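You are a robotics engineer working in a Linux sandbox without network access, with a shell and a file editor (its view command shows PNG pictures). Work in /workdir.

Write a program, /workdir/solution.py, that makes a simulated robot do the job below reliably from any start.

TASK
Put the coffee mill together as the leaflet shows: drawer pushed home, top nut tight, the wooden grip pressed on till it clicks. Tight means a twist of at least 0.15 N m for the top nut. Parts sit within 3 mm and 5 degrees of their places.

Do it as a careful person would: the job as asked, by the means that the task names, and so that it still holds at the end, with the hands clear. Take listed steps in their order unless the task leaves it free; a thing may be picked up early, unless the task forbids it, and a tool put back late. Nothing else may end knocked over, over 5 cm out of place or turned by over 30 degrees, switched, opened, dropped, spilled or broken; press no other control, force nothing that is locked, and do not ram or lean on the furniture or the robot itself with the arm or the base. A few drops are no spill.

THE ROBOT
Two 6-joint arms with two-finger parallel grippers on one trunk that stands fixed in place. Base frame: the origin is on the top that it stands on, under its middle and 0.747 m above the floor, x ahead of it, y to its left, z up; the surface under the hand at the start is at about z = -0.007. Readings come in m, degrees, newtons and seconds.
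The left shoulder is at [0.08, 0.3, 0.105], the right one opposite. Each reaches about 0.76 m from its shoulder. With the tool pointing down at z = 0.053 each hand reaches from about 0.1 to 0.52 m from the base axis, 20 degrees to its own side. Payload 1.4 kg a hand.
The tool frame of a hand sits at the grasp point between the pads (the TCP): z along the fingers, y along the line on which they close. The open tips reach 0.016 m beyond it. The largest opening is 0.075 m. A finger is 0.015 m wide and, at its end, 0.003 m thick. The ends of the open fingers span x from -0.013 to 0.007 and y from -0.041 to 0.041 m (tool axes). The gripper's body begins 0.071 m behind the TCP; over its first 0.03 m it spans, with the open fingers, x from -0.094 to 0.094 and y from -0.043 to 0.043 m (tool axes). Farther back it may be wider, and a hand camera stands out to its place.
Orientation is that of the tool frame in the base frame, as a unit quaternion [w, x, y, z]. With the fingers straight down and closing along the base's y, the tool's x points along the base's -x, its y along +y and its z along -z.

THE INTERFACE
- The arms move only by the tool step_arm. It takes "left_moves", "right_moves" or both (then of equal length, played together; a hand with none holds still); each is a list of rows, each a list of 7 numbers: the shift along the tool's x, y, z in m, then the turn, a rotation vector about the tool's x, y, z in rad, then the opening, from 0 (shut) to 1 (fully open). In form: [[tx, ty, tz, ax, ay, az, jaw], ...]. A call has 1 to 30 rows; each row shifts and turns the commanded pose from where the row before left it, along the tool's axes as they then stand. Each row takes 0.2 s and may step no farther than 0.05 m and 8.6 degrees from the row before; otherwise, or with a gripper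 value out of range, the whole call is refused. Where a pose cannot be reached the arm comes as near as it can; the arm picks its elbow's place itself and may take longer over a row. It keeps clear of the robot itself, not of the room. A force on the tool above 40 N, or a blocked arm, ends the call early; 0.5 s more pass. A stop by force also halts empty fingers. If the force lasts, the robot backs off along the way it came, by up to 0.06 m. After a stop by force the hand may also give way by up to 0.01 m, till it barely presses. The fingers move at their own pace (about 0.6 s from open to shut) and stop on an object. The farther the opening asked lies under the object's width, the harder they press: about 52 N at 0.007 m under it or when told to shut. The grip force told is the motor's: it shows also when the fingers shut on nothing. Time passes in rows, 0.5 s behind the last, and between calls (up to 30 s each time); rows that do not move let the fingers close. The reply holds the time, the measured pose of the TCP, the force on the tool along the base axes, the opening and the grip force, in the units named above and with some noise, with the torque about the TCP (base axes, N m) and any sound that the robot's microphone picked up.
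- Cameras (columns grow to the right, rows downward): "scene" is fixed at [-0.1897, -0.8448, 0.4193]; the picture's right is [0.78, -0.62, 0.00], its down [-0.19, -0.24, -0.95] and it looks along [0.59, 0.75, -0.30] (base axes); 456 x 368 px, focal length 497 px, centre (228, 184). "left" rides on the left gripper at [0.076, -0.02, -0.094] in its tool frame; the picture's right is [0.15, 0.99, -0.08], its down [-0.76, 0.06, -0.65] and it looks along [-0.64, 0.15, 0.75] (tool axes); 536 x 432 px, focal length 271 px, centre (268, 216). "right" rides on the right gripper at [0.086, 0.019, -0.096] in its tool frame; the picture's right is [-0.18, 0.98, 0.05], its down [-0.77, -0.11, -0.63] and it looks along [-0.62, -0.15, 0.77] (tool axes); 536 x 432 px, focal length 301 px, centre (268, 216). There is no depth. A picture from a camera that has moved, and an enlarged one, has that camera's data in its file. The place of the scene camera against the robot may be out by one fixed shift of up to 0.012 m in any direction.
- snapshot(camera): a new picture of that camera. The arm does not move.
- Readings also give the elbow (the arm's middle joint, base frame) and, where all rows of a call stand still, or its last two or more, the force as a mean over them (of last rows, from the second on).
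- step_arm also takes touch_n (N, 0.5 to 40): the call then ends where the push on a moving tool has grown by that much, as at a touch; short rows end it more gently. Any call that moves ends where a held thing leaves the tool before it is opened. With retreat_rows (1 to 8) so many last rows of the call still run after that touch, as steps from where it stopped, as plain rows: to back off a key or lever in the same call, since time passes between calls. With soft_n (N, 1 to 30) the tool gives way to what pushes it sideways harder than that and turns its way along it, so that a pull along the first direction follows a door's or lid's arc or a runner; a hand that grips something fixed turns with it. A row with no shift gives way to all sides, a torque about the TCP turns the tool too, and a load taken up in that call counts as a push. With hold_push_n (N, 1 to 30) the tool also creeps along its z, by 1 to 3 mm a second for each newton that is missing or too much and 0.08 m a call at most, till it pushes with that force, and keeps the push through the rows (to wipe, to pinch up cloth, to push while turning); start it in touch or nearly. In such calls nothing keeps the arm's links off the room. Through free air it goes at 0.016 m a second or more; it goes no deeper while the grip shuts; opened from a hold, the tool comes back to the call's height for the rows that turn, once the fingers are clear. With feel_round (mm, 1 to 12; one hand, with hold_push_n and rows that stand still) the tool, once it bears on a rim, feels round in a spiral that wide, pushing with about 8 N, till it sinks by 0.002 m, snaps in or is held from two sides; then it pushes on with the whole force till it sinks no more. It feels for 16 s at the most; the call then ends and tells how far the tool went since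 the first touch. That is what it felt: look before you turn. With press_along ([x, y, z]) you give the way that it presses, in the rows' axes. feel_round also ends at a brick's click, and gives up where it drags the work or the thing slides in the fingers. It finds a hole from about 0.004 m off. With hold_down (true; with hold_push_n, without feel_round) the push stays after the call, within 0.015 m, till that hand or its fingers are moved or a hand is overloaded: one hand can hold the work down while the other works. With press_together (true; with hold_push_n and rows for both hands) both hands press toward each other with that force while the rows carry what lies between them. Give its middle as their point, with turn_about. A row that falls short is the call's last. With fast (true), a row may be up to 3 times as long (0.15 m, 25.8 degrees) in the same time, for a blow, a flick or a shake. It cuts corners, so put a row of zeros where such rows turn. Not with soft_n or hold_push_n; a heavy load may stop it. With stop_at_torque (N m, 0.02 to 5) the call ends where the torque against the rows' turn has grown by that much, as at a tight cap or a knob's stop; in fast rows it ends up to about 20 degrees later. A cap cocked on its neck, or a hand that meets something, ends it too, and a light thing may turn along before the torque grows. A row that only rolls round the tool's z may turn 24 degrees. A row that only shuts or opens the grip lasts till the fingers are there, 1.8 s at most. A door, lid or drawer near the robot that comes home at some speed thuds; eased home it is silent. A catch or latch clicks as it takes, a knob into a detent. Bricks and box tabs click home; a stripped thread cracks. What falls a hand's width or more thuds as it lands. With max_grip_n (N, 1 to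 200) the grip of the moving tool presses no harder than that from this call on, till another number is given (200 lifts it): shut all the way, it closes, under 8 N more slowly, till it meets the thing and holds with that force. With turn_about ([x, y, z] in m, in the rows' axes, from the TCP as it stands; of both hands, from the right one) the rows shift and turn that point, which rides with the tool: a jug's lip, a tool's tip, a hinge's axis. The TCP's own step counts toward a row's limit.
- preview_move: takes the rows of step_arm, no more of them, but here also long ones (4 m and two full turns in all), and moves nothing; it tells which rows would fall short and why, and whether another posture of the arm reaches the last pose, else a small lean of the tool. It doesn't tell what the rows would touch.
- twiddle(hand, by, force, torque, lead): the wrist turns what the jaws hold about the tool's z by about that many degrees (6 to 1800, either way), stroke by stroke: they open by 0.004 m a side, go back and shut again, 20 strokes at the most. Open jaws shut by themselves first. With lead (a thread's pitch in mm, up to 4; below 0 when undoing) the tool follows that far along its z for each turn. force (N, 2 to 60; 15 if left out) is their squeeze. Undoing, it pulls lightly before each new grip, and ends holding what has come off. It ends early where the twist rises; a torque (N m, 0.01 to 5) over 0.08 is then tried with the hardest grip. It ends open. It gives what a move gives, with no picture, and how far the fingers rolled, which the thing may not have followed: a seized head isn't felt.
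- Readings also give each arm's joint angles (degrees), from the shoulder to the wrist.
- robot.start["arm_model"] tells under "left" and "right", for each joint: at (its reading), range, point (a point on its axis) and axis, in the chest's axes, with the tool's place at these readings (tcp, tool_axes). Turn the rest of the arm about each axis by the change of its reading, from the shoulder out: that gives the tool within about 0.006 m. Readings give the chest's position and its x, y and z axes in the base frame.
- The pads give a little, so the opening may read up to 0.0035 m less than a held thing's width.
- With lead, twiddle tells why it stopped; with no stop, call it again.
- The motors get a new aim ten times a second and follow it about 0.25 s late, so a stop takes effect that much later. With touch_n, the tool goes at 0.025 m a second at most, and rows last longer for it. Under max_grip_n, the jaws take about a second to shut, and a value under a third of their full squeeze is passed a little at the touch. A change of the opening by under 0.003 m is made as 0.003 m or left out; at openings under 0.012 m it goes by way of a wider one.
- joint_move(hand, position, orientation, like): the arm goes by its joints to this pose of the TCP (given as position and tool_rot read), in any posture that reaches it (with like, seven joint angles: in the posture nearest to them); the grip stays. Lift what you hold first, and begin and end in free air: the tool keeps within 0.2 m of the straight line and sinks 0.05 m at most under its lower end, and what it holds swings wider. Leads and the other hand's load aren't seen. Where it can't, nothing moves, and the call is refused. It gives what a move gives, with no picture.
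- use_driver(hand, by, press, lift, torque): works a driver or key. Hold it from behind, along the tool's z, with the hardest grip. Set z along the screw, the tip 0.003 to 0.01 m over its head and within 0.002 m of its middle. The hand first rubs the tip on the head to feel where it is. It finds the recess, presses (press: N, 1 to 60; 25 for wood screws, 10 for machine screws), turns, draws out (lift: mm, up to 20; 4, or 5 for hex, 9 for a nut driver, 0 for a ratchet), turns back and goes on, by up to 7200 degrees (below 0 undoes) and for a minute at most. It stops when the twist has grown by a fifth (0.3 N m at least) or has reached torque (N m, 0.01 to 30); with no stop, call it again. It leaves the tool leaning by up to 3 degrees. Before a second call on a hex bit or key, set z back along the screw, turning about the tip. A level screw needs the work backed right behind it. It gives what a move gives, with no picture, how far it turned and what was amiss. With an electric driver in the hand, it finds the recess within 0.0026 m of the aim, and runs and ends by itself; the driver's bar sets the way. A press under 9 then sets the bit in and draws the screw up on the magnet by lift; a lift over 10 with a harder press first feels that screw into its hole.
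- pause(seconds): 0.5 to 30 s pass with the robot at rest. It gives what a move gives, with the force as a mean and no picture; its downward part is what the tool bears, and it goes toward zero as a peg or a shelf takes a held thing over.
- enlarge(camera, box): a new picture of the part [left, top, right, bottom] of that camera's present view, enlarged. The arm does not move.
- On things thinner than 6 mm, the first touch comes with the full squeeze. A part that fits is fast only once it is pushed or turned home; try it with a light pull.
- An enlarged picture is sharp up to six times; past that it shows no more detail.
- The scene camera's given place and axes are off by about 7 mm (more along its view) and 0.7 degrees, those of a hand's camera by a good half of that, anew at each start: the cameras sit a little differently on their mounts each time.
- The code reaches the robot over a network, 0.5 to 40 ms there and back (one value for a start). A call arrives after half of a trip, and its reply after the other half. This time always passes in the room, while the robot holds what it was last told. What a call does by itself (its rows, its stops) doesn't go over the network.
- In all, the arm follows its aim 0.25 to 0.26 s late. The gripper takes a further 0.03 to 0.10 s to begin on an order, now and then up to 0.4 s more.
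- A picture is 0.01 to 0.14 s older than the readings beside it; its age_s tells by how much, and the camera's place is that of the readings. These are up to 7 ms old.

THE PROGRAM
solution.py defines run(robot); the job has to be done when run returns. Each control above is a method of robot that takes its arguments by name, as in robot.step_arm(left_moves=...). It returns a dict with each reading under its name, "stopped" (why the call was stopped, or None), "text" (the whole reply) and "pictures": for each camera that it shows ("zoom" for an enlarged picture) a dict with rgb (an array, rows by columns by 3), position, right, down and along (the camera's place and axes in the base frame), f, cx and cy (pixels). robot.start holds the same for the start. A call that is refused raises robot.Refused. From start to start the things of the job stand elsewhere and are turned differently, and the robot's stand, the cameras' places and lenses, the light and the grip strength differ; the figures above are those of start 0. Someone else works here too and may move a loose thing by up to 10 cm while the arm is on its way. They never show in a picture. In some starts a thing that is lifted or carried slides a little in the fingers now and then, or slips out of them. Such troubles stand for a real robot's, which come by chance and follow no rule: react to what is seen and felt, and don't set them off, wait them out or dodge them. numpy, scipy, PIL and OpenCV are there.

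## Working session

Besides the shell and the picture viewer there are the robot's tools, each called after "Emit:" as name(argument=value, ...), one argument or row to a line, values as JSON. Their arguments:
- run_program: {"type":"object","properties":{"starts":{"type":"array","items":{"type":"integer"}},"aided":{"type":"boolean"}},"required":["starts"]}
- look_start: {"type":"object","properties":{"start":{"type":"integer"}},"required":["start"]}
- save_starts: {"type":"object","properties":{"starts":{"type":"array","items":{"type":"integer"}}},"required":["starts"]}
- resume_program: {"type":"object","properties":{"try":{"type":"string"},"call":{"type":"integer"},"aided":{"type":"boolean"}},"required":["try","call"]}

Start 0 reads:
t: 0.0
left_position: [0.397, 0.2933, 0.1174]
left_tool_rot: [-0.003, 0.0, 1.0, -0.006]
left_ft_force: [0.0, -0.1, -0.8]
left_wrist_torque: [-0.02, -0.01, 0.01]
left_grip_width: 0.075
left_gripper_force: 0.0
left_joint angles: [0.7, 24.7, 0.0, 76.2, 79.4, 89.3, 0.7]
left_elbow: [0.19, 0.2981, 0.3449]
right_position: [0.3974, -0.294, 0.1249]
right_tool_rot: [-0.007, 0.003, 1.0, 0.006]
right_ft_force: [-0.2, 0.3, 0.4]
right_wrist_torque: [-0.01, -0.01, -0.01]
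right_grip_width: 0.075
right_gripper_force: 0.2
right_joint angles: [0.5, 25.4, 0.0, 73.7, 81.7, 89.3, 0.9]
right_elbow: [0.193, -0.2989, 0.344]
chest position: [-0.0, 0.0001, 0.1051]
chest axes: [[1.0, 0.0, 0.0], [0.0, 1.0, 0.0], [0.0, 0.0, 1.0]]
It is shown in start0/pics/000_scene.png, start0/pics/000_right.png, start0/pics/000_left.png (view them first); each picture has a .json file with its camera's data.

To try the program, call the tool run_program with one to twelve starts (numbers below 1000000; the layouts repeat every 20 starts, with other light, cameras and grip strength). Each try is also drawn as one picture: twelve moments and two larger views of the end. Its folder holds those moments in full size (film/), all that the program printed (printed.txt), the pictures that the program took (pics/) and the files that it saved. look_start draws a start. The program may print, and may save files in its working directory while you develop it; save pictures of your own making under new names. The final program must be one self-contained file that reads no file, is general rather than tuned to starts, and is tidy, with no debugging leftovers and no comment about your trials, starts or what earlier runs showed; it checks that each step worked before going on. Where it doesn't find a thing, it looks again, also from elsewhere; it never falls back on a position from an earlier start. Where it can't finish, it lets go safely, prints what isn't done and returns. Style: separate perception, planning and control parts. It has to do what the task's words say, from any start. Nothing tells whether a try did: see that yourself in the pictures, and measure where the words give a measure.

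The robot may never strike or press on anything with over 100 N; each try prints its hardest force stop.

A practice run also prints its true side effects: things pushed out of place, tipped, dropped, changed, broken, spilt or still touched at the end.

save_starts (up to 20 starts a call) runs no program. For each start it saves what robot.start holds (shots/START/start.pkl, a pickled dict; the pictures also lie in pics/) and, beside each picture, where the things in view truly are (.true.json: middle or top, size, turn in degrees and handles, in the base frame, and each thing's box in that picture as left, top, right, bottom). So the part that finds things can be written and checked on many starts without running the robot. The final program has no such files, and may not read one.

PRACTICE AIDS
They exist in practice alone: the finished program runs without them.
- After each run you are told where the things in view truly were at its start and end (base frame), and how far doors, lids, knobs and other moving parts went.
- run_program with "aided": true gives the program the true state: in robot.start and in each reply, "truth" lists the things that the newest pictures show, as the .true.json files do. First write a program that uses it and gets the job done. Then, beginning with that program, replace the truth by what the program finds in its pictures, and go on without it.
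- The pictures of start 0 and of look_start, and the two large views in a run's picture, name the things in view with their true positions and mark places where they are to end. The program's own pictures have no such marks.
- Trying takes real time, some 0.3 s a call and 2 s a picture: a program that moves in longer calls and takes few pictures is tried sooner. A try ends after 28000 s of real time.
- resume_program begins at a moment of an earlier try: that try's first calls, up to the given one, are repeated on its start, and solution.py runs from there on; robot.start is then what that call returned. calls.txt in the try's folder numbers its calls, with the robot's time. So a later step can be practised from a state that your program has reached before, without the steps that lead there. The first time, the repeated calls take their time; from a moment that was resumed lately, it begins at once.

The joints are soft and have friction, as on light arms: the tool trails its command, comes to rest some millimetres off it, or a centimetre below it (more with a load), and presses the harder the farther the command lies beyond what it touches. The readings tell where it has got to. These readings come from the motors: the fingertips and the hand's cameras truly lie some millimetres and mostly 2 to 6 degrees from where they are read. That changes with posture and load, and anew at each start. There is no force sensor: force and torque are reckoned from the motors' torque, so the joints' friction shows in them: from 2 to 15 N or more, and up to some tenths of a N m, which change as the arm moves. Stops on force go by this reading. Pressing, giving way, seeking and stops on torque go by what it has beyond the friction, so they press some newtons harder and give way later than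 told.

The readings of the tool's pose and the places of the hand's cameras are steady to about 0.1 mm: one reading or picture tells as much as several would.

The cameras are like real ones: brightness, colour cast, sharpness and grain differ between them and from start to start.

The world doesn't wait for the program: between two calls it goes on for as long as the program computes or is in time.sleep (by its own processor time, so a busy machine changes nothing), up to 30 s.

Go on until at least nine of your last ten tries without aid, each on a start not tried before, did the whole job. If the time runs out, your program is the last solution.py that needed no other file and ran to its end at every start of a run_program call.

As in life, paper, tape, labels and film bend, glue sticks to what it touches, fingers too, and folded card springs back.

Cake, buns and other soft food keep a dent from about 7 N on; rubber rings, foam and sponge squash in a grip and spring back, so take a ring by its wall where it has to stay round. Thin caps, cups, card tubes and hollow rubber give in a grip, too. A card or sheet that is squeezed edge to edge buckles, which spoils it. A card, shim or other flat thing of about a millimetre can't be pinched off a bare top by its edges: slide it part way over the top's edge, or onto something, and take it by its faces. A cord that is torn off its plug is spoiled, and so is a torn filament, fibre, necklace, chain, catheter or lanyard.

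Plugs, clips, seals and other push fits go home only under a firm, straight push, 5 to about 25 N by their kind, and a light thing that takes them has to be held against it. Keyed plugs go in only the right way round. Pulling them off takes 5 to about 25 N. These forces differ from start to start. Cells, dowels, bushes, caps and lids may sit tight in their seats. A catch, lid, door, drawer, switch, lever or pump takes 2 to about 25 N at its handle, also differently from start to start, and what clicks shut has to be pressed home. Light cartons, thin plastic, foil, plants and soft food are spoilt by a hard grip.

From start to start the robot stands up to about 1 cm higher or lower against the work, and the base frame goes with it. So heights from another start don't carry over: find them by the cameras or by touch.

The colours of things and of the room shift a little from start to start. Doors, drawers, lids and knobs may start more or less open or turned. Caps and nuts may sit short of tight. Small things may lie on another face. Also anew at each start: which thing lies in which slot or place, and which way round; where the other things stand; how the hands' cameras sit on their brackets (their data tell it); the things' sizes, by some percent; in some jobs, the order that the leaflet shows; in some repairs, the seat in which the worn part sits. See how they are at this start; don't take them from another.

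```bash
cd /workdir; ls -laR . | head -50; cat start0/pics/*.json; nproc; python3 -V
```

```text
.:
total 16
drwxr-xr-x  4 agent agent 4096 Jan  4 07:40 .
drwxr-xr-x 22 root  root  4096 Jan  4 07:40 ..
drwxr-xr-x  2 agent agent 4096 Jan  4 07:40 pics
drwxr-xr-x  3 agent agent 4096 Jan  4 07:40 start0

./pics:
total 8
drwxr-xr-x 2 agent agent 4096 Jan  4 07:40 .
drwxr-xr-x 4 agent agent 4096 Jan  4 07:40 ..

./start0:
total 12
drwxr-xr-x 3 agent agent 4096 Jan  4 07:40 .
drwxr-xr-x 4 agent agent 4096 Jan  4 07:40 ..
drwxr-xr-x 2 agent agent 4096 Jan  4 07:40 pics

./start0/pics:
total 808
drwxr-xr-x 2 agent agent   4096 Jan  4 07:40 .
drwxr-xr-x 3 agent agent   4096 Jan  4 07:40 ..
-rw-r--r-- 1 agent agent    193 Jan  1  1970 000_left.json
-rw-r--r-- 1 agent agent 249879 Jan  1  1970 000_left.png
-rw-r--r-- 1 agent agent    201 Jan  1  1970 000_right.json
-rw-r--r-- 1 agent agent 288164 Jan  1  1970 000_right.png
-rw-r--r-- 1 agent agent    200 Jan  1  1970 000_scene.json
-rw-r--r-- 1 agent agent 261571 Jan  1  1970 000_scene.png
{"position": [0.3233, 0.274, 0.2115], "right": [-0.1464, 0.9871, 0.0647], "down": [0.7582, 0.07, 0.6483], "along": [0.6354, 0.144, -0.7587], "f": 271.4, "cx": 268.0, "cy": 216.0, "age_s": 0.08}{"position": [0.3131, -0.2758, 0.2224], "right": [0.1823, 0.9825, -0.0378], "down": [0.7748, -0.1199, 0.6208], "along": [0.6053, -0.1424, -0.7832], "f": 301.4, "cx": 268.0, "cy": 216.0, "age_s": 0.096}{"position": [-0.1897, -0.8448, 0.4193], "right": [0.7837, -0.6212, 0.0], "down": [-0.1887, -0.2381, -0.9527], "along": [0.5918, 0.7466, -0.3038], "f": 497.3, "cx": 228.0, "cy": 184.0, "age_s": 0.071}2
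Python 3.13.15
```

View /workdir/start0/pics/000_scene.png

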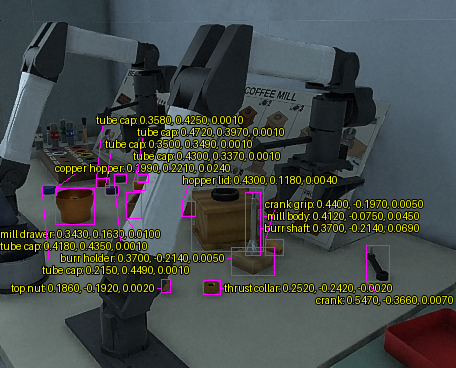

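View /workdir/start0/pics/000_right.png

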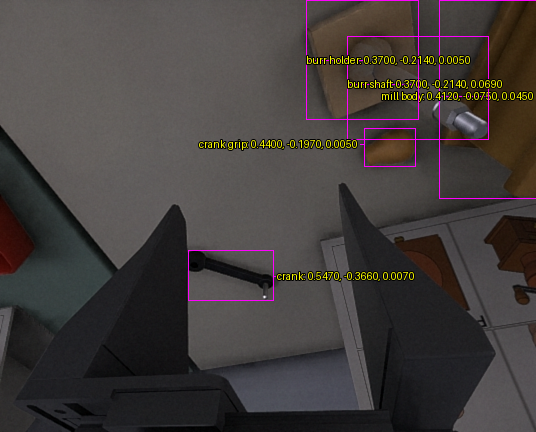

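View /workdir/start0/pics/000_left.png

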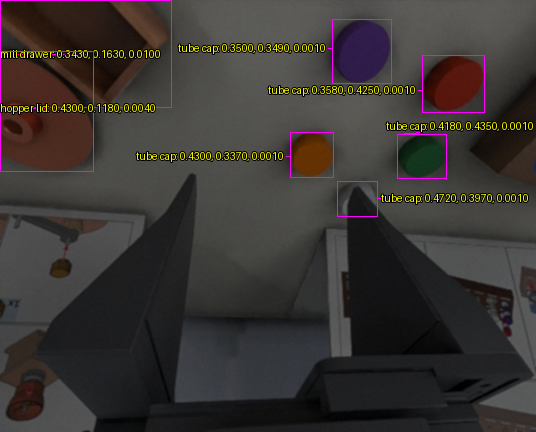

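Emit:
save_starts(
  starts=[0,1,2,3,4,5,6,7,8,9,10,11,12,13,14,15,16,17,18,19],
)

```text
shots/0: start.pkl, pics/000_scene.true.json, pics/000_right.true.json, pics/000_left.true.json
shots/1: start.pkl, pics/000_scene.true.json, pics/000_right.true.json, pics/000_left.true.json
shots/2: start.pkl, pics/000_scene.true.json, pics/000_right.true.json, pics/000_left.true.json
shots/3: start.pkl, pics/000_scene.true.json, pics/000_right.true.json, pics/000_left.true.json
shots/4: start.pkl, pics/000_scene.true.json, pics/000_right.true.json, pics/000_left.true.json
shots/5: start.pkl, pics/000_scene.true.json, pics/000_right.true.json, pics/000_left.true.json
shots/6: start.pkl, pics/000_scene.true.json, pics/000_right.true.json, pics/000_left.true.json
shots/7: start.pkl, pics/000_scene.true.json, pics/000_right.true.json, pics/000_left.true.json
shots/8: start.pkl, pics/000_scene.true.json, pics/000_right.true.json, pics/000_left.true.json
shots/9: start.pkl, pics/000_scene.true.json, pics/000_right.true.json, pics/000_left.true.json
shots/10: start.pkl, pics/000_scene.true.json, pics/000_right.true.json, pics/000_left.true.json
shots/11: start.pkl, pics/000_scene.true.json, pics/000_right.true.json, pics/000_left.true.json
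shots/12: start.pkl, pics/000_scene.true.json, pics/000_right.true.json, pics/000_left.true.json
shots/13: start.pkl, pics/000_scene.true.json, pics/000_right.true.json, pics/000_left.true.json
shots/14: start.pkl, pics/000_scene.true.json, pics/000_right.true.json, pics/000_left.true.json
shots/15: start.pkl, pics/000_scene.true.json, pics/000_right.true.json, pics/000_left.true.json
shots/16: start.pkl, pics/000_scene.true.json, pics/000_right.true.json, pics/000_left.true.json
shots/17: start.pkl, pics/000_scene.true.json, pics/000_right.true.json, pics/000_left.true.json
shots/18: start.pkl, pics/000_scene.true.json, pics/000_right.true.json, pics/000_left.true.json
shots/19: start.pkl, pics/000_scene.true.json, pics/000_right.true.json, pics/000_left.true.json
```

Emit:
look_start(
  start=1,
)

```text
t: 0.0
left_position: [0.3972, 0.294, 0.1181]
left_tool_rot: [-0.002, -0.003, 1.0, -0.006]
left_ft_force: [0.9, -0.3, -0.5]
left_wrist_torque: [-0.01, 0.03, 0.01]
left_grip_width: 0.075
left_gripper_force: 0.1
left_joint angles: [0.5, 24.7, 0.0, 76.0, 79.5, 89.3, 0.9]
left_elbow: [0.1901, 0.299, 0.3449]
right_position: [0.3979, -0.2941, 0.1254]
right_tool_rot: [-0.004, 0.001, 1.0, 0.006]
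right_ft_force: [-0.2, 0.5, -0.4]
right_wrist_torque: [-0.02, -0.02, 0.02]
right_grip_width: 0.075
right_gripper_force: 0.0
right_joint angles: [0.6, 25.2, 0.0, 73.7, 81.6, 89.3, 0.7]
right_elbow: [0.192, -0.2991, 0.344]
chest position: [-0.0001, -0.0003, 0.1051]
chest axes: [[1.0, 0.0, 0.0], [0.0, 1.0, 0.0], [0.0, 0.0, 1.0]]
pictures: runs/002_start1/pics/000_scene.png, runs/002_start1/pics/000_right.png, runs/002_start1/pics/000_left.png
```

```bash
cd /workdir; ls shots/0 shots/0/pics; cat shots/0/pics/000_scene.true.json; echo; python3 -c "
import pickle
d=pickle.load(open('shots/0/start.pkl','rb'))
for k,v in d.items():
    if k=='pictures':
        for c,p in v.items(): print(c,{a:(b if a!='rgb' else b.shape) for a,b in p.items()})
    else: print(k,repr(v))
"; pip list 2>/dev/null; free -g; which gcc g++ cc
```

```text
shots/0:
pics
start.pkl

shots/0/pics:
000_left.json
000_left.png
000_left.true.json
000_right.json
000_right.png
000_right.true.json
000_scene.json
000_scene.png
000_scene.true.json
{"time_s": 0.0, "things": [{"name": "mill body", "centre": [0.412, -0.075, 0.045], "size": [0.127, 0.125, 0.104], "yaw": 159.0, "tilt": 0, "foot_top_z": [-0.007, 0.096], "box": [191, 187, 263, 251]}, {"name": "mill drawer", "centre": [0.343, 0.163, 0.01], "size": [0.058, 0.115, 0.035], "yaw": -42.0, "tilt": 0, "foot_top_z": [-0.007, 0.028], "box": [126, 192, 141, 218]}, {"name": "burr shaft", "centre": [0.37, -0.214, 0.069], "size": [0.028, 0.028, 0.141], "yaw": -174.0, "tilt": 0, "foot_top_z": [-0.001, 0.14], "box": [245, 192, 260, 255]}, {"name": "copper hopper", "centre": [0.199, 0.221, 0.024], "size": [0.086, 0.086, 0.061], "yaw": -7.0, "tilt": 0, "foot_top_z": [-0.007, 0.054], "box": [55, 188, 94, 224]}, {"name": "hopper lid", "centre": [0.43, 0.118, 0.004], "size":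 [0.088, 0.086, 0.022], "yaw": -86.0, "tilt": 0, "foot_top_z": [-0.007, 0.015], "box": [182, 201, 195, 216]}, {"name": "thrust collar", "centre": [0.252, -0.242, -0.002], "size": [0.029, 0.027, 0.011], "yaw": 132.0, "tilt": 0, "foot_top_z": [-0.007, 0.004], "box": [203, 280, 220, 294]}, {"name": "crank", "centre": [0.547, -0.366, 0.007], "size": [0.1, 0.022, 0.028], "yaw": 50.0, "tilt": 0, "foot_top_z": [-0.007, 0.021], "box": [366, 245, 389, 281]}, {"name": "top nut", "centre": [0.186, -0.192, 0.002], "size": [0.024, 0.024, 0.018], "yaw": -6.0, "tilt": 0, "foot_top_z": [-0.007, 0.011], "box": [161, 279, 170, 292]}, {"name": "crank grip", "centre": [0.44, -0.197, 0.005], "size": [0.027, 0.027, 0.035], "yaw": -75.0, "tilt": 77, "foot_top_z": [-0.012, 0.022], "box": [265, 239, 283, 255]}, {"name": "tube cap", "centre": [0.43, 0.337, 0.001], "size": [0.035, 0.035, 0.017], "yaw": -117.0, "tilt": 0, "foot_top_z": [-0.007, 0.01], "box": [133, 181, 145, 190]}, {"name": "tube cap", "centre": [0.35, 0.349, 0.001], "size": [0.035, 0.035, 0.017], "yaw": -94.0, "tilt": 0, "foot_top_z": [-0.007, 0.01], "box": [105, 185, 118, 195]}, {"name": "burr holder", "centre": [0.37, -0.214, 0.005], "size": [0.058, 0.058, 0.025], "yaw": -82.0, "tilt": 0, "foot_top_z": [-0.007, 0.018], "box": [231, 247, 274, 275]}, {"name": "tube cap", "centre": [0.472, 0.397, 0.001], "size": [0.035, 0.035, 0.017], "yaw": -89.0, "tilt": 0, "foot_top_z": [-0.007, 0.01], "box": [137, 174, 148, 182]}, {"name": "tube cap", "centre": [0.358, 0.425, 0.001], "size": [0.035, 0.035, 0.017], "yaw": -103.0, "tilt": 0, "foot_top_z": [-0.007, 0.01], "box": [96, 178, 109, 187]}, {"name": "tube cap", "centre": [0.418, 0.435, 0.001], "size": [0.035, 0.035, 0.017], "yaw": -97.0, "tilt": 0, "foot_top_z": [-0.007, 0.01], "box": [114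, 174, 126, 183]}, {"name": "tube cap", "centre": [0.215, 0.449, 0.001], "size": [0.035, 0.035, 0.017], "yaw": -136.0, "tilt": 0, "foot_top_z": [-0.007, 0.01], "box": [42, 185, 56, 195]}]}
stopped None
text 't: 0.0\nleft_position: [0.397, 0.2933, 0.1174]\nleft_tool_rot: [-0.003, 0.0, 1.0, -0.006]\nleft_ft_force: [0.0, -0.1, -0.8]\nleft_wrist_torque: [-0.02, -0.01, 0.01]\nleft_grip_width: 0.075\nleft_gripper_force: 0.0\nleft_joint angles: [0.7, 24.7, 0.0, 76.2, 79.4, 89.3, 0.7]\nleft_elbow: [0.19, 0.2981, 0.3449]\nright_position: [0.3974, -0.294, 0.1249]\nright_tool_rot: [-0.007, 0.003, 1.0, 0.006]\nright_ft_force: [-0.2, 0.3, 0.4]\nright_wrist_torque: [-0.01, -0.01, -0.01]\nright_grip_width: 0.075\nright_gripper_force: 0.2\nright_joint angles: [0.5, 25.4, 0.0, 73.7, 81.7, 89.3, 0.9]\nright_elbow: [0.193, -0.2989, 0.344]\nchest position: [-0.0, 0.0001, 0.1051]\nchest axes: [[1.0, 0.0, 0.0], [0.0, 1.0, 0.0], [0.0, 0.0, 1.0]]'
t 0.0
left_position [0.397, 0.2933, 0.1174]
left_tool_rot [-0.003, 0.0, 1.0, -0.006]
left_ft_force [0.0, -0.1, -0.8]
left_wrist_torque [-0.02, -0.01, 0.01]
left_grip_width 0.075
left_gripper_force 0.0
left_joint angles [0.7, 24.7, 0.0, 76.2, 79.4, 89.3, 0.7]
left_elbow [0.19, 0.2981, 0.3449]
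right_position [0.3974, -0.294, 0.1249]
right_tool_rot [-0.007, 0.003, 1.0, 0.006]
right_ft_force [-0.2, 0.3, 0.4]
right_wrist_torque [-0.01, -0.01, -0.01]
right_grip_width 0.075
right_gripper_force 0.2
right_joint angles [0.5, 25.4, 0.0, 73.7, 81.7, 89.3, 0.9]
right_elbow [0.193, -0.2989, 0.344]
chest position [-0.0, 0.0001, 0.1051]
chest axes [[1.0, 0.0, 0.0], [0.0, 1.0, 0.0], [0.0, 0.0, 1.0]]
scene {'position': array([-0.1897, -0.8448,  0.4193]), 'right': array([ 0.7837, -0.6212,  0.    ]), 'down': array([-0.1887, -0.2381, -0.9527]), 'along': array([ 0.5918,  0.7466, -0.3038]), 'f': 497.3, 'cx': 228.0, 'cy': 184.0, 'age_s': 0.071, 'rgb': (368, 456, 3)}
right {'position': array([ 0.3131, -0.2758,  0.2224]), 'right': array([ 0.1823,  0.9825, -0.0378]), 'down': array([ 0.7748, -0.1199,  0.6208]), 'along': array([ 0.6053, -0.1424, -0.7832]), 'f': 301.4, 'cx': 268.0, 'cy': 216.0, 'age_s': 0.096, 'rgb': (432, 536, 3)}
left {'position': array([0.3233, 0.274 , 0.2115]), 'right': array([-0.1464,  0.9871,  0.0647]), 'down': array([0.7582, 0.07  , 0.6483]), 'along': array([ 0.6354,  0.144 , -0.7587]), 'f': 271.4, 'cx': 268.0, 'cy': 216.0, 'age_s': 0.08, 'rgb': (432, 536, 3)}
arm_model {'left': {'at': [0.7, 24.71, 0.0, 76.2, 79.39, 89.32, 0.73], 'range': [[-148.0, 173.0], [-88.0, 118.0], [0.0, 0.0], [2.0, 175.0], [-88.0, 88.0], [2.0, 178.0], [-118.0, 118.0]], 'point': [[0.06, 0.3, -0.0409], [0.08, 0.2997, 0.0], [0.08, 0.2997, 0.0], [0.1904, 0.2984, 0.2399], [0.4423, 0.2953, 0.2524], [0.4814, 0.2948, 0.1782], [0.4417, 0.2949, 0.1431]], 'axis': [[0.0, 0.0, -1.0], [0.0122, 0.9999, 0.0], [0.0, 0.0, 0.0], [0.0122, 0.9999, 0.0], [0.0122, 0.9999, 0.0], [0.9999, -0.0122, -0.0053], [0.0054, 0.0119, 0.9999]], 'slides': [False, False, False, False, False, False, False], 'tcp': [0.397, 0.2933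, 0.0124], 'tool_axes': [[-1.0, -0.0006, 0.0054], [-0.0006, 0.9999, -0.0119], [-0.0054, -0.0119, -0.9999]]}, 'right': {'at': [0.55, 25.39, 0.0, 73.65, 81.72, 89.29, 0.88], 'range': [[-148.0, 173.0], [-88.0, 118.0], [0.0, 0.0], [2.0, 175.0], [-88.0, 88.0], [2.0, 178.0], [-118.0, 118.0]], 'point': [[0.06, -0.3, -0.0409], [0.08, -0.2998, 0.0], [0.08, -0.2998, 0.0], [0.1932, -0.2987, 0.2385], [0.4446, -0.2963, 0.2593], [0.4831, -0.2959, 0.1848], [0.4431, -0.2959, 0.15]], 'axis': [[0.0, 0.0, 1.0], [-0.0096, 1.0, 0.0], [0.0, 0.0, 0.0], [-0.0096, 1.0, 0.0], [-0.0096, 1.0, 0.0], [-0.9999, -0.0096, 0.0134], [-0.0135, 0.0123, -0.9998]], 'slides': [False, False, False, False, False, False, False], 'tcp': [0.3973, -0.294, 0.0196], 'tool_axes': [[-0.9999, 0.0058, 0.0135], [0.006, 0.9999, 0.0122], [-0.0135, 0.0123, -0.9998]]}}
               total        used        free      shared  buff/cache   available
Mem:               3           0           3           0           0           3
Swap:              0           0           0which: no gcc in (/usr/local/sbin:/usr/local/bin:/usr/sbin:/usr/bin:/sbin:/bin)
which: no g++ in (/usr/local/sbin:/usr/local/bin:/usr/sbin:/usr/bin:/sbin:/bin)
which: no cc in (/usr/local/sbin:/usr/local/bin:/usr/sbin:/usr/bin:/sbin:/bin)
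```

View /workdir/runs/002_start1/pics/000_scene.png

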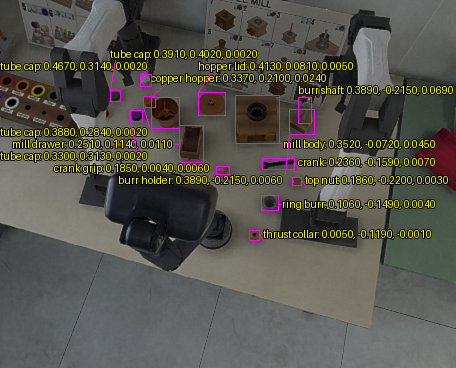

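```bash
cd /workdir; mkdir -p tmp; cat > tmp/a.py <<'E'
import pickle,json,numpy as np
from PIL import Image, ImageDraw
ims=[]
for s in range(20):
    d=pickle.load(open(f'shots/{s}/start.pkl','rb'))
    p=d['pictures']['scene']
    print(s,'scene',p['position'],p['along'],p['f'],p['rgb'].shape,'L',d['pictures']['left']['f'],'R',d['pictures']['right']['f'],d['left_position'],d['right_position'])
    im=Image.fromarray(p['rgb']); ImageDraw.Draw(im).text((5,5),str(s),fill='yellow'); ims.append(im)
for k in range(2):
    M=Image.new('RGB',(456*4,368*3))
    for i,im in enumerate(ims[k*12:k*12+12]): M.paste(im,((i%4)*456,(i//4)*368))
    M.save(f'tmp/scenes{k}.png')
names=['mill body','mill drawer','burr shaft','ring burr','copper hopper','hopper lid','thrust collar','crank','top nut','crank grip']
allT={}
for s in range(20):
    T={}
    for c in ['scene','left','right']:
        for t in json.load(open(f'shots/{s}/pics/000_{c}.true.json'))['things']:
            T[t['name']]=t
    allT[s]=T
for n in names:
    print(n)
    print(' | '.join(f"{s}: {T[n]['centre'][0]:.2f},{T[n]['centre'][1]:.2f} y{T[n]['yaw']:.0f}"+(f" t{T[n]['tilt']}" if T[n]['tilt'] else '') for s,T in allT.items() if n in T))
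    sz=np.array([T[n]['size'] for T in allT.values() if n in T]); print('   size',sz.min(0),sz.max(0))
print({n for T in allT.values() for n in T}-set(names))
E
python3 tmp/a.py; python3 -c "
import numpy,scipy,cv2,PIL;print(numpy.__version__,scipy.__version__,cv2.__version__,PIL.__version__)"; ls $(python3 -c "import numpy,os;print(os.path.dirname(numpy.__path__[0]))"); lscpu | grep -E "Model name|Flags" | cut -c1-1500
```

```text
0 scene [-0.1897 -0.8448  0.4193] [ 0.5918  0.7466 -0.3038] 497.3 (368, 456, 3) L 271.4 R 301.4 [0.397, 0.2933, 0.1174] [0.3974, -0.294, 0.1249]
1 scene [-0.2    -0.089   0.9934] [ 0.3254  0.057  -0.9439] 356.0 (368, 456, 3) L 291.2 R 242.5 [0.3972, 0.294, 0.1181] [0.3979, -0.2941, 0.1254]
2 scene [0.1296 0.1693 1.0649] [ 0.2002 -0.1548 -0.9675] 423.0 (368, 456, 3) L 243.4 R 277.5 [0.3978, 0.2934, 0.1167] [0.3974, -0.2944, 0.1242]
3 scene [-0.3525 -1.4039  0.6764] [ 0.3842  0.8635 -0.3268] 505.5 (368, 456, 3) L 295.9 R 245.5 [0.3975, 0.2943, 0.1164] [0.398, -0.2941, 0.1244]
4 scene [0.0872 0.2654 1.0376] [ 0.2014 -0.3648 -0.909 ] 505.5 (368, 456, 3) L 259.1 R 268.0 [0.3975, 0.2935, 0.1167] [0.3978, -0.2943, 0.1241]
5 scene [-0.5076 -0.7952  0.5159] [ 0.6419  0.7006 -0.3116] 505.5 (368, 456, 3) L 270.1 R 259.9 [0.3967, 0.2929, 0.1173] [0.398, -0.2946, 0.1247]
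6 scene [ 0.0114 -0.0477  0.9794] [ 0.2678  0.0379 -0.9627] 434.2 (368, 456, 3) L 248.6 R 251.1 [0.3974, 0.2931, 0.1184] [0.3974, -0.2937, 0.1249]
7 scene [-0.3076 -1.4523  0.4676] [ 0.3992  0.8937 -0.2051] 505.5 (368, 456, 3) L 266.4 R 259.5 [0.3977, 0.2935, 0.1131] [0.3975, -0.2952, 0.1248]
8 scene [-0.0656 -0.9903  0.5111] [ 0.3313  0.7831 -0.5262] 448.7 (368, 456, 3) L 276.8 R 286.0 [0.3981, 0.2939, 0.1276] [0.3957, -0.2931, 0.1311]
9 scene [-0.5827  0.9711  0.5184] [ 0.6454 -0.7136 -0.2725] 505.5 (368, 456, 3) L 296.9 R 252.2 [0.3974, 0.2939, 0.1169] [0.3977, -0.2943, 0.1246]
10 scene [-0.4537 -1.0749  0.4066] [ 0.6075  0.7702 -0.1944] 505.5 (368, 456, 3) L 302.5 R 274.2 [0.3968, 0.2934, 0.1185] [0.3979, -0.294, 0.1253]
11 scene [0.1083 0.0279 1.0992] [ 0.1511 -0.0303 -0.9881] 416.0 (368, 456, 3) L 269.9 R 286.7 [0.397, 0.2935, 0.1167] [0.3982, -0.2935, 0.1241]
12 scene [-0.2192 -1.0826  0.5463] [ 0.4596  0.818  -0.346 ] 505.5 (368, 456, 3) L 264.2 R 301.6 [0.3981, 0.2937, 0.1191] [0.398, -0.2962, 0.1255]
13 scene [0.0663 0.7489 0.3369] [ 0.334  -0.9085 -0.2511] 505.5 (368, 456, 3) L 279.4 R 276.1 [0.3971, 0.2938, 0.1172] [0.3981, -0.2935, 0.1249]
14 scene [0.1647 0.1699 0.9728] [ 0.2717 -0.153  -0.9502] 456.9 (368, 456, 3) L 282.4 R 239.6 [0.397, 0.2942, 0.1178] [0.3979, -0.2935, 0.1247]
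15 scene [-1.283  -1.3451  0.9027] [ 0.7305  0.5904 -0.3431] 505.5 (368, 456, 3) L 247.7 R 296.5 [0.3973, 0.2936, 0.1186] [0.3971, -0.2937, 0.1253]
16 scene [0.0053 0.8404 0.3388] [ 0.2587 -0.9277 -0.2693] 505.5 (368, 456, 3) L 299.1 R 265.1 [0.397, 0.2939, 0.1171] [0.3974, -0.2942, 0.1243]
17 scene [0.0883 0.2186 1.0607] [ 0.1924 -0.1755 -0.9655] 403.3 (368, 456, 3) L 278.4 R 254.2 [0.3978, 0.2938, 0.1066] [0.3975, -0.2947, 0.1251]
18 scene [ 0.0024 -0.7862  0.3821] [ 0.4689  0.8192 -0.3301] 489.0 (368, 456, 3) L 255.7 R 242.8 [0.3976, 0.2931, 0.117] [0.3973, -0.294, 0.1248]
19 scene [-0.3179  0.707   0.427 ] [ 0.551  -0.7727 -0.3152] 442.6 (368, 456, 3) L 266.9 R 299.8 [0.3983, 0.2937, 0.119] [0.3976, -0.2945, 0.1252]
mill body
0: 0.41,-0.07 y159 | 1: 0.35,-0.07 y-78 | 2: 0.38,-0.05 y-95 | 3: 0.40,0.01 y-122 | 4: 0.23,-0.10 y3 | 5: 0.33,-0.03 y118 | 6: 0.41,-0.06 y104 | 7: 0.31,0.00 y113 | 8: 0.24,-0.31 y-89 | 9: 0.40,0.08 y-85 | 10: 0.22,-0.03 y34 | 11: 0.45,0.02 y155 | 12: 0.40,-0.04 y-92 | 13: 0.42,-0.06 y22 | 14: 0.36,0.01 y169 | 15: 0.33,-0.07 y-100 | 16: 0.36,0.20 y83 | 17: 0.41,0.04 y-12 | 18: 0.39,0.04 y43 | 19: 0.41,0.11 y152
   size [0.122 0.12  0.1  ] [0.13  0.128 0.106]
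mill drawer
0: 0.34,0.16 y-42 | 1: 0.25,0.11 y-87 | 2: 0.26,0.17 y95 | 3: 0.41,0.20 y-109 | 4: 0.26,0.08 y-67 | 5: 0.27,0.22 y64 | 6: 0.29,0.07 y104 | 7: 0.21,0.17 y-102 | 8: 0.19,0.01 y127 | 9: 0.47,0.38 y150 | 10: 0.44,0.10 y75 | 11: 0.22,0.27 y-37 | 12: 0.15,0.06 y-176 | 13: 0.19,0.07 y-143 | 14: 0.48,0.15 y-36 | 15: 0.12,-0.08 y-57 | 16: 0.19,0.18 y0 | 17: 0.25,0.09 y84 | 19: 0.21,0.06 y177
   size [0.056 0.111 0.034] [0.059 0.118 0.036]
burr shaft
0: 0.37,-0.21 y-174 | 1: 0.39,-0.21 y3 | 2: 0.48,-0.20 y147 | 3: 0.42,-0.13 y-121 | 4: 0.42,-0.19 y-130 | 5: 0.47,-0.11 y34 | 6: 0.44,-0.18 y-90 | 7: 0.49,-0.17 y68 | 8: 0.38,-0.35 y108 | 9: 0.34,-0.17 y-139 | 10: 0.41,-0.22 y-177 | 11: 0.47,-0.12 y-91 | 12: 0.38,-0.26 y14 | 13: 0.40,-0.20 y97 | 14: 0.44,-0.21 y-36 | 15: 0.28,-0.21 y90 | 16: 0.41,0.03 y-75 | 17: 0.45,-0.15 y141 | 18: 0.43,-0.17 y-64 | 19: 0.33,-0.16 y-32
   size [0.027 0.027 0.136] [0.029 0.029 0.145]
ring burr
1: 0.11,-0.15 y-110 | 2: 0.55,-0.31 y27 | 3: 0.24,-0.17 y-74 | 4: 0.28,-0.29 y-36 | 5: 0.26,-0.25 y35 | 6: 0.29,-0.12 y105 | 7: 0.39,0.22 y63 | 8: 0.32,-0.55 y47 | 9: 0.38,-0.36 y-163 | 10: 0.25,-0.26 y-39 | 11: 0.36,-0.35 y98 | 12: 0.36,-0.39 y-51 | 13: 0.26,-0.25 y138 | 14: 0.36,-0.12 y111 | 15: 0.42,-0.31 y89 | 16: 0.33,0.02 y-151 | 17: 0.25,-0.01 y-43 | 18: 0.42,-0.09 y32 | 19: 0.34,-0.26 y-175
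   size [0.054 0.04  0.02 ] [0.057 0.043 0.022]
copper hopper
0: 0.20,0.22 y-7 | 1: 0.34,0.21 y-70 | 2: 0.49,0.30 y-176 | 3: 0.24,0.30 y-49 | 4: 0.39,0.24 y164 | 5: 0.27,0.36 y57 | 6: 0.42,0.23 y52 | 7: 0.29,0.34 y92 | 8: 0.38,-0.03 y158 | 9: 0.33,0.24 y99 | 10: 0.35,0.27 y-8 | 11: 0.20,0.12 y-112 | 12: 0.41,0.25 y-19 | 13: 0.39,0.25 y-112 | 14: 0.64,0.24 y121 | 15: 0.41,0.19 y138 | 16: 0.21,0.36 y-69 | 17: 0.23,0.19 y-103 | 18: 0.55,0.29 y156 | 19: 0.19,0.24 y170
   size [0.083 0.083 0.059] [0.089 0.089 0.063]
hopper lid
0: 0.43,0.12 y-86 | 1: 0.41,0.08 y14 | 2: 0.40,0.15 y-41 | 3: 0.31,-0.12 y-61 | 4: 0.42,0.00 y-70 | 5: 0.37,0.16 y-96 | 6: 0.43,0.08 y-22 | 7: 0.52,0.35 y-163 | 8: 0.30,-0.13 y-150 | 9: 0.15,0.06 y112 | 10: 0.41,-0.05 y-59 | 11: 0.41,0.18 y100 | 12: 0.38,0.11 y-29 | 13: 0.42,0.13 y-89 | 14: 0.30,0.18 y-39 | 15: 0.32,0.10 y-96 | 16: 0.37,0.32 y-161 | 17: 0.37,0.24 y4 | 18: 0.40,0.25 y45 | 19: 0.34,0.26 y118
   size [0.085 0.083 0.021] [0.091 0.088 0.023]
thrust collar
0: 0.25,-0.24 y132 | 1: 0.01,-0.12 y-20 | 2: 0.25,0.09 y84 | 4: 0.41,-0.27 y-62 | 5: 0.48,-0.23 y108 | 6: 0.23,-0.13 y-95 | 7: 0.59,-0.25 y-60 | 8: 0.40,-0.26 y-60 | 9: 0.17,-0.20 y-177 | 10: 0.37,-0.43 y-170 | 11: 0.37,-0.21 y42 | 12: 0.30,0.00 y118 | 13: 0.47,-0.23 y-72 | 14: 0.44,-0.13 y-178 | 16: 0.38,-0.12 y-64 | 17: 0.30,-0.11 y-164 | 18: 0.51,-0.37 y96 | 19: 0.12,-0.20 y125
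   size [0.028 0.026 0.01 ] [0.03  0.028 0.011]
crank
0: 0.55,-0.37 y50 | 1: 0.24,-0.16 y-72 | 2: 0.28,-0.33 y-64 | 3: 0.33,-0.32 y-80 | 4: 0.46,-0.41 y3 | 5: 0.36,-0.29 y-13 | 6: 0.35,-0.30 y-141 | 7: 0.46,-0.31 y-160 | 8: 0.08,-0.58 y143 | 9: 0.31,-0.08 y33 | 10: 0.44,-0.39 y-129 | 11: 0.61,-0.27 y85 | 12: 0.26,-0.14 y151 | 13: 0.51,-0.32 y-75 | 14: 0.25,-0.18 y93 | 15: 0.17,-0.27 y21 | 16: 0.35,-0.23 y172 | 17: 0.53,-0.34 y-84 | 18: 0.38,-0.37 y42 | 19: 0.33,-0.04 y-15
   size [0.096 0.021 0.027] [0.102 0.022 0.029]
top nut
0: 0.19,-0.19 y-6 | 1: 0.19,-0.22 y55 | 2: 0.29,-0.25 y-157 | 3: 0.40,-0.25 y-21 | 4: 0.34,-0.27 y165 | 5: 0.16,-0.15 y66 | 6: 0.20,-0.23 y174 | 8: 0.18,-0.48 y48 | 9: 0.22,-0.18 y-152 | 10: 0.37,-0.10 y168 | 11: 0.42,-0.18 y110 | 12: 0.36,-0.15 y127 | 13: 0.33,-0.14 y98 | 14: 0.26,0.00 y70 | 15: 0.38,-0.18 y-96 | 16: 0.20,0.08 y-16 | 17: 0.39,-0.30 y-78 | 18: 0.34,-0.26 y-28 | 19: 0.48,-0.27 y-85
   size [0.023 0.023 0.018] [0.025 0.025 0.019]
crank grip
0: 0.44,-0.20 y-75 t77 | 1: 0.18,0.00 y96 t77 | 2: 0.33,-0.17 y-64 t78 | 3: 0.36,-0.21 y-1 t78 | 4: 0.34,-0.18 y-108 t77 | 6: 0.13,-0.16 y-174 t78 | 7: 0.32,-0.12 y2 t77 | 8: 0.39,-0.43 y-117 t78 | 9: 0.49,-0.27 y14 t77 | 10: 0.41,-0.13 y70 t77 | 11: 0.32,-0.12 y59 t77 | 12: 0.52,-0.32 y-124 t77 | 13: 0.37,-0.29 y-26 t77 | 14: 0.34,-0.30 y-110 t77 | 15: 0.26,-0.32 y19 t77 | 16: 0.31,-0.10 y-81 t78 | 17: 0.29,-0.18 y167 t77 | 18: 0.29,-0.11 y-170 t77 | 19: 0.40,-0.23 y-71 t77
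   size [0.026 0.026 0.034] [0.028 0.028 0.036]
{'scrap tray', 'leaflet', 'tube cap', 'filter housing', 'dose stand', 'water filter', 'burr holder'}
2.3.5 1.16.1 4.12.0 12.3.0
OpenGL
PIL
__pycache__
absl
absl_py-2.2.2.dist-info
etils
etils-1.12.0.dist-info
fsspec
fsspec-2024.12.0.dist-info
glfw
glfw-2.10.0.dist-info
importlib_resources
importlib_resources-6.4.4.dist-info
mujoco
mujoco-3.10.0.dist-info
mujoco.libs
numpy
numpy-2.3.5.dist-info
numpy.libs
pillow-12.3.0.dist-info
pillow.libs
pyopengl-3.1.10.dist-info
scipy
scipy-1.16.1.dist-info
scipy.libs
typing_extensions-4.15.0.dist-info
typing_extensions.py
zipp
zipp-3.21.0.dist-infobash: lscpu: command not found
```

View /workdir/tmp/scenes0.png

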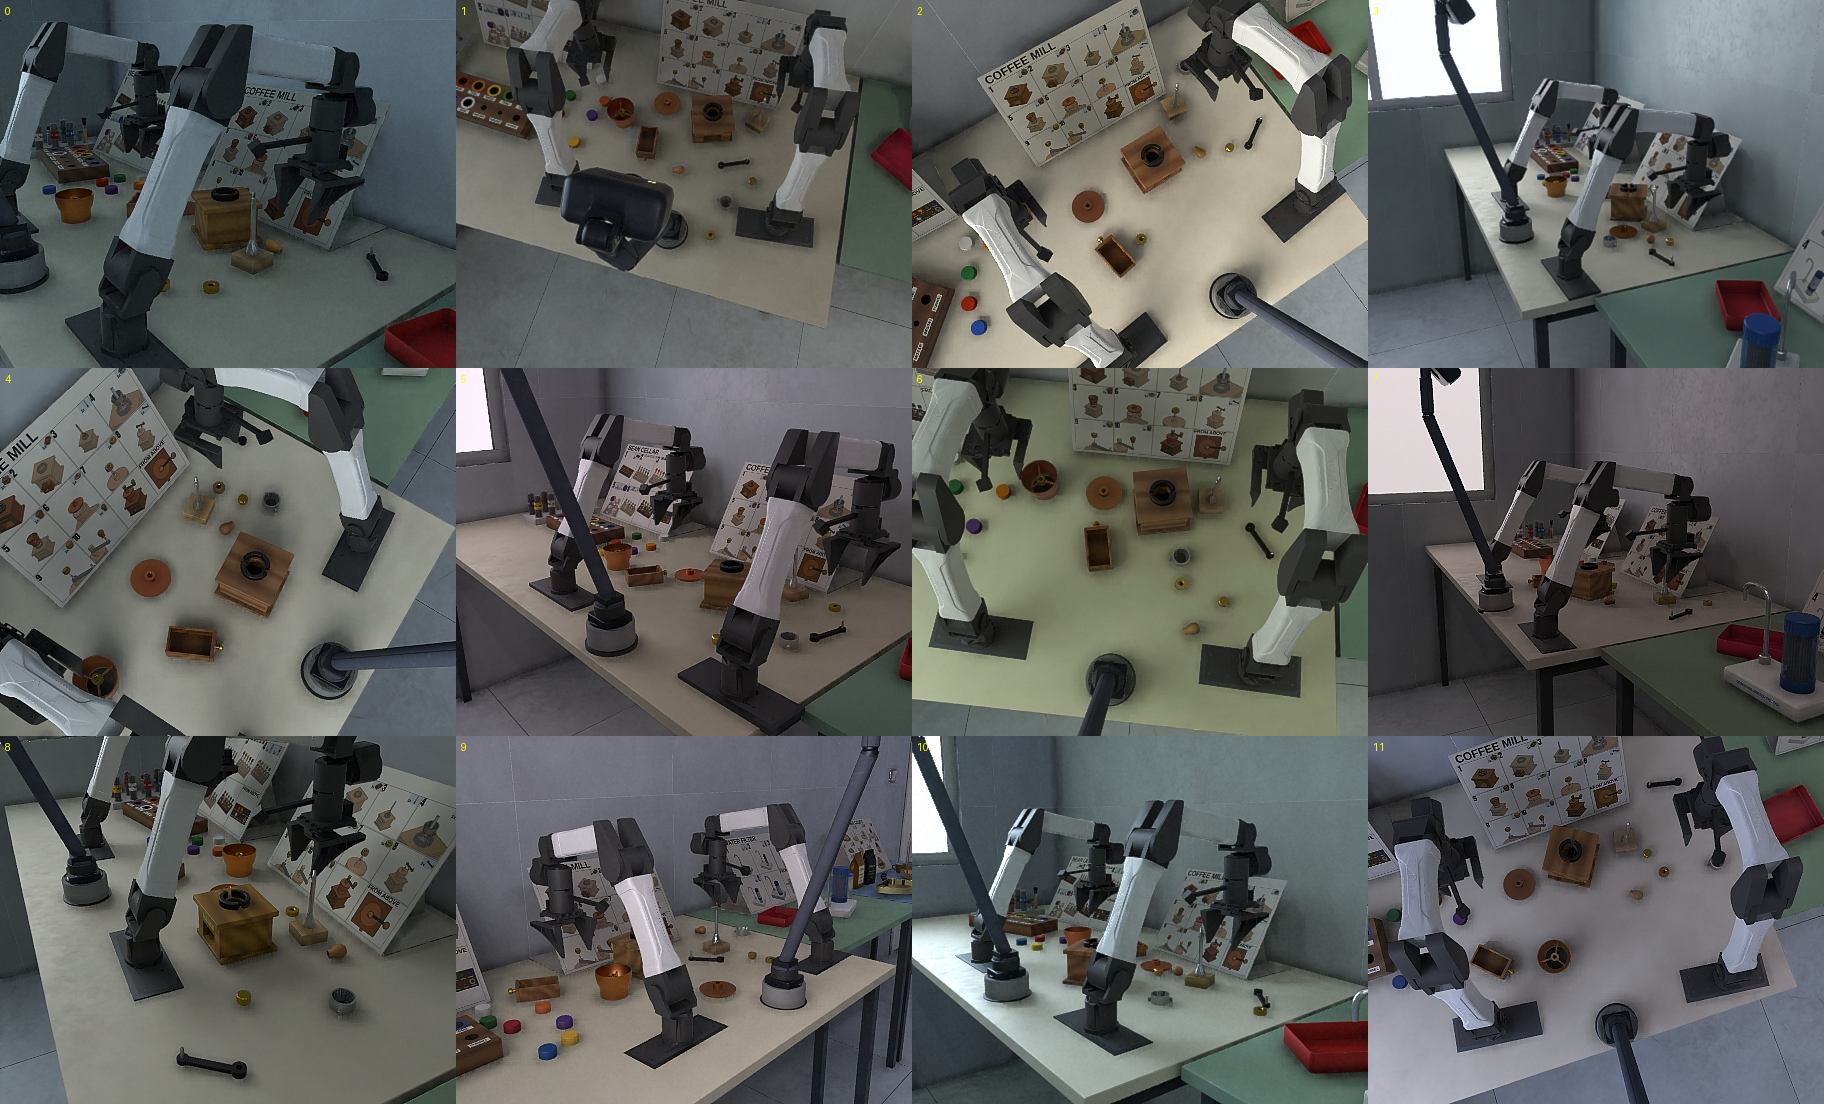

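```bash
cd /workdir; cat > solution.py <<'E'
import numpy as np, json
def run(robot):
    print(robot.start.keys())
    print(json.dumps(robot.start.get('truth'),default=str))
    print([m for m in dir(robot) if not m.startswith('_')])
    for box in ([60,0,270,170],[70,50,150,115],[120,20,200,85],[170,0,250,65],[90,85,170,150],[140,55,220,120],[190,35,270,100],[105,110,185,175],[160,80,240,145],[195,115,285,200],[150,175,230,240],[170,220,250,285],[230,75,300,135],[270,110,360,180]):
        r=robot.enlarge(camera='scene',box=box)
        print(r['text'], r.keys(), r['pictures']['zoom']['rgb'].shape)
E
```

```text
(no output)
```

Emit:
run_program(
  starts=[2],
  aided=true,
)

```text
start 2: the program ran to its end; ended at 0 s after 14 calls; force stops 0; side effects: none; picture: runs/003_start2/film.png
truly, at the start (base frame, m): mill body middle [0.383, -0.052, 0.042], turned -95.0 degrees; mill drawer middle [0.258, 0.168, 0.009], turned 95.0 degrees; burr shaft middle [0.476, -0.204, 0.066], turned 147.0 degrees; ring burr middle [0.55, -0.306, 0.002], turned 27.0 degrees; copper hopper middle [0.493, 0.301, 0.022], turned -176.0 degrees; hopper lid middle [0.397, 0.146, 0.003], turned -41.0 degrees; thrust collar middle [0.246, 0.09, -0.003], turned 84.0 degrees; crank middle [0.284, -0.327, 0.006], turned -64.0 degrees; top nut middle [0.293, -0.246, 0.001], turned -157.0 degrees; crank grip middle [0.333, -0.174, 0.004], turned -64.0 degrees; tube cap middle [0.401, 0.367, 0.001], turned -77.0 degrees; burr holder middle [0.476, -0.204, 0.004], turned -100.0 degrees; tube cap middle [0.471, 0.397, 0.001], turned -96.0 degrees; tube cap middle [0.285, 0.416, 0.001], turned -58.0 degrees; tube cap middle [0.51, 0.445, 0.001], turned -71.0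 degrees; tube cap middle [0.443, 0.48, 0.001], turned -129.0 degrees
truly, at the end (base frame, m): mill body middle [0.383, -0.052, 0.042], turned -95.0 degrees; mill drawer middle [0.258, 0.168, 0.009], turned 95.0 degrees; burr shaft middle [0.476, -0.204, 0.066], turned 147.0 degrees; ring burr middle [0.55, -0.306, 0.002], turned 27.0 degrees; copper hopper middle [0.493, 0.301, 0.022], turned -176.0 degrees; hopper lid middle [0.397, 0.146, 0.003], turned -41.0 degrees; thrust collar middle [0.246, 0.09, -0.003], turned 84.0 degrees; crank middle [0.284, -0.327, 0.006], turned -64.0 degrees; top nut middle [0.293, -0.246, 0.001], turned -157.0 degrees; crank grip middle [0.333, -0.174, 0.004], turned -64.0 degrees; tube cap middle [0.401, 0.367, 0.001], turned -77.0 degrees; burr holder middle [0.476, -0.204, 0.004], turned -100.0 degrees; tube cap middle [0.471, 0.397, 0.001], turned -96.0 degrees; tube cap middle [0.285, 0.416, 0.001], turned -58.0 degrees; tube cap middle [0.51, 0.445, 0.001], turned -71.0 degrees; tube cap middle [0.443, 0.48, 0.001], turned -129.0 degrees
": [0.035, 0.035, 0.017], "yaw": -71.0, "tilt": 0, "foot_top_z": [-0.008, 0.009]}, {"name": "tube cap", "centre": [0.443, 0.48, 0.001], "size": [0.035, 0.035, 0.017], "yaw": -129.0, "tilt": 0, "foot_top_z": [-0.008, 0.009]}]
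['Refused', 'start']
2.16 times; it has an f, cx and cy of its own dict_keys(['stopped', 'text', '2.16 times; it has an f, cx and cy of its own', 'truth', 'pictures']) (368, 456, 3)
5.66 times; it has an f, cx and cy of its own dict_keys(['stopped', 'text', '5.66 times; it has an f, cx and cy of its own', 'truth', 'pictures']) (368, 456, 3)
5.66 times; it has an f, cx and cy of its own dict_keys(['stopped', 'text', '5.66 times; it has an f, cx and cy of its own', 'truth', 'pictures']) (368, 456, 3)
5.66 times; it has an f, cx and cy of its own dict_keys(['stopped', 'text', '5.66 times; it has an f, cx and cy of its own', 'truth', 'pictures']) (368, 456, 3)
5.66 times; it has an f, cx and cy of its own dict_keys(['stopped', 'text', '5.66 times; it has an f, cx and cy of its own', 'truth', 'pictures']) (368, 456, 3)
5.66 times; it has an f, cx and cy of its own dict_keys(['stopped', 'text', '5.66 times; it has an f, cx and cy of its own', 'truth', 'pictures']) (368, 456, 3)
5.66 times; it has an f, cx and cy of its own dict_keys(['stopped', 'text', '5.66 times; it has an f, cx and cy of its own', 'truth', 'pictures']) (368, 456, 3)
5.66 times; it has an f, cx and cy of its own dict_keys(['stopped', 'text', '5.66 times; it has an f, cx and cy of its own', 'truth', 'pictures']) (368, 456, 3)
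5.66 times; it has an f, cx and cy of its own dict_keys(['stopped', 'text', '5.66 times; it has an f, cx and cy of its own', 'truth', 'pictures']) (368, 456, 3)
4.33 times; it has an f, cx and cy of its own dict_keys(['stopped', 'text', '4.33 times; it has an f, cx and cy of its own', 'truth', 'pictures']) (368, 456, 3)
5.66 times; it has an f, cx and cy of its own dict_keys(['stopped', 'text', '5.66 times; it has an f, cx and cy of its own', 'truth', 'pictures']) (368, 456, 3)
5.66 times; it has an f, cx and cy of its own dict_keys(['stopped', 'text', '5.66 times; it has an f, cx and cy of its own', 'truth', 'pictures']) (368, 456, 3)
6.13 times; it has an f, cx and cy of its own dict_keys(['stopped', 'text', '6.13 times; it has an f, cx and cy of its own', 'truth', 'pictures']) (368, 456, 3)
5.07 times; it has an f, cx and cy of its own dict_keys(['stopped', 'text', '5.07 times; it has an f, cx and cy of its own', 'truth', 'pictures']) (368, 456, 3)
```

```bash
cd /workdir; ls -R runs/003_start2 | head -80; cat runs/003_start2/calls.txt; head -c 1500 runs/003_start2/printed.txt; cat > tmp/mont.py <<'E'
import sys
from PIL import Image, ImageDraw
import os
out=sys.argv[1]; cols=int(sys.argv[2]); fs=sys.argv[3:]
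sc=float(os.environ.get('SC',1))
ims=[Image.open(f).convert('RGB') for f in fs]
if sc!=1: ims=[i.resize((int(i.width*sc),int(i.height*sc)),Image.LANCZOS) for i in ims]
g=float(os.environ.get('GAM',1))
if g!=1: ims=[i.point(lambda v:255*(v/255)**g) for i in ims]
w=max(i.width for i in ims); h=max(i.height for i in ims)
M=Image.new('RGB',(w*cols,h*((len(ims)+cols-1)//cols)))
for k,(i,f) in enumerate(zip(ims,fs)):
    ImageDraw.Draw(i).text((3,3),os.path.basename(f)[:-4],fill='yellow'); M.paste(i,((k%cols)*w,(k//cols)*h))
M.save(out)
E
python3 tmp/mont.py tmp/m.png 4 $(ls runs/003_start2/pics/*zoom*.png | head -14)
```

```text
runs/003_start2:
calls.txt
film
film.png
pics
printed.txt
solution.py

runs/003_start2/film:
00_0s.png
01_0s.png
02_0s.png
03_0s.png
04_0s.png
05_0s.png
06_0s.png
07_0s.png
08_0s.png
09_0s.png
10_0s.png
11_0s.png

runs/003_start2/pics:
000_left.json
000_left.png
000_right.json
000_right.png
000_scene.json
000_scene.png
001_zoom.json
001_zoom.png
002_zoom.json
002_zoom.png
003_zoom.json
003_zoom.png
004_zoom.json
004_zoom.png
005_zoom.json
005_zoom.png
006_zoom.json
006_zoom.png
007_zoom.json
007_zoom.png
008_zoom.json
008_zoom.png
009_zoom.json
009_zoom.png
010_zoom.json
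010_zoom.png
011_zoom.json
011_zoom.png
012_zoom.json
012_zoom.png
013_zoom.json
013_zoom.png
014_zoom.json
014_zoom.png
1 0.0 s enlarge
2 0.1 s enlarge
3 0.1 s enlarge
4 0.1 s enlarge
5 0.1 s enlarge
6 0.1 s enlarge
7 0.1 s enlarge
8 0.1 s enlarge
9 0.1 s enlarge
10 0.1 s enlarge
11 0.1 s enlarge
12 0.1 s enlarge
13 0.2 s enlarge
14 0.2 s enlarge
dict_keys(['stopped', 'text', 't', 'left_position', 'left_tool_rot', 'left_ft_force', 'left_wrist_torque', 'left_grip_width', 'left_gripper_force', 'left_joint angles', 'left_elbow', 'right_position', 'right_tool_rot', 'right_ft_force', 'right_wrist_torque', 'right_grip_width', 'right_gripper_force', 'right_joint angles', 'right_elbow', 'chest position', 'chest axes', 'truth', 'pictures', 'arm_model'])
[{"name": "mill body", "centre": [0.383, -0.052, 0.042], "size": [0.122, 0.12, 0.1], "yaw": -95.0, "tilt": 0, "foot_top_z": [-0.008, 0.092]}, {"name": "mill drawer", "centre": [0.258, 0.168, 0.009], "size": [0.056, 0.111, 0.034], "yaw": 95.0, "tilt": 0, "foot_top_z": [-0.008, 0.026]}, {"name": "burr shaft", "centre": [0.476, -0.204, 0.066], "size": [0.027, 0.027, 0.136], "yaw": 147.0, "tilt": 0, "foot_top_z": [-0.002, 0.134]}, {"name": "ring burr", "centre": [0.55, -0.306, 0.002], "size": [0.054, 0.04, 0.02], "yaw": 27.0, "tilt": 0, "foot_top_z": [-0.008, 0.013]}, {"name": "copper hopper", "centre": [0.493, 0.301, 0.022], "size": [0.083, 0.083, 0.059], "yaw": -176.0, "tilt": 0, "foot_top_z": [-0.008, 0.052]}, {"name": "hopper lid", "centre": [0.397, 0.146, 0.003], "size": [0.085, 0.083, 0.021], "yaw": -41.0, "tilt": 0, "foot_top_z": [-0.008, 0.014]}, {"name": "thrust collar", "centre": [0.246, 0.09, -0.003], "size": [0.028, 0.026, 0.01], "yaw": 84.0, "tilt": 0, "foot_top_z": [-0.008, 0.003]}, {"name": "crank", "centre": [0.284, -0.327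, 0.006], "size": [0.096, 0.021, 0.027], "ya
```

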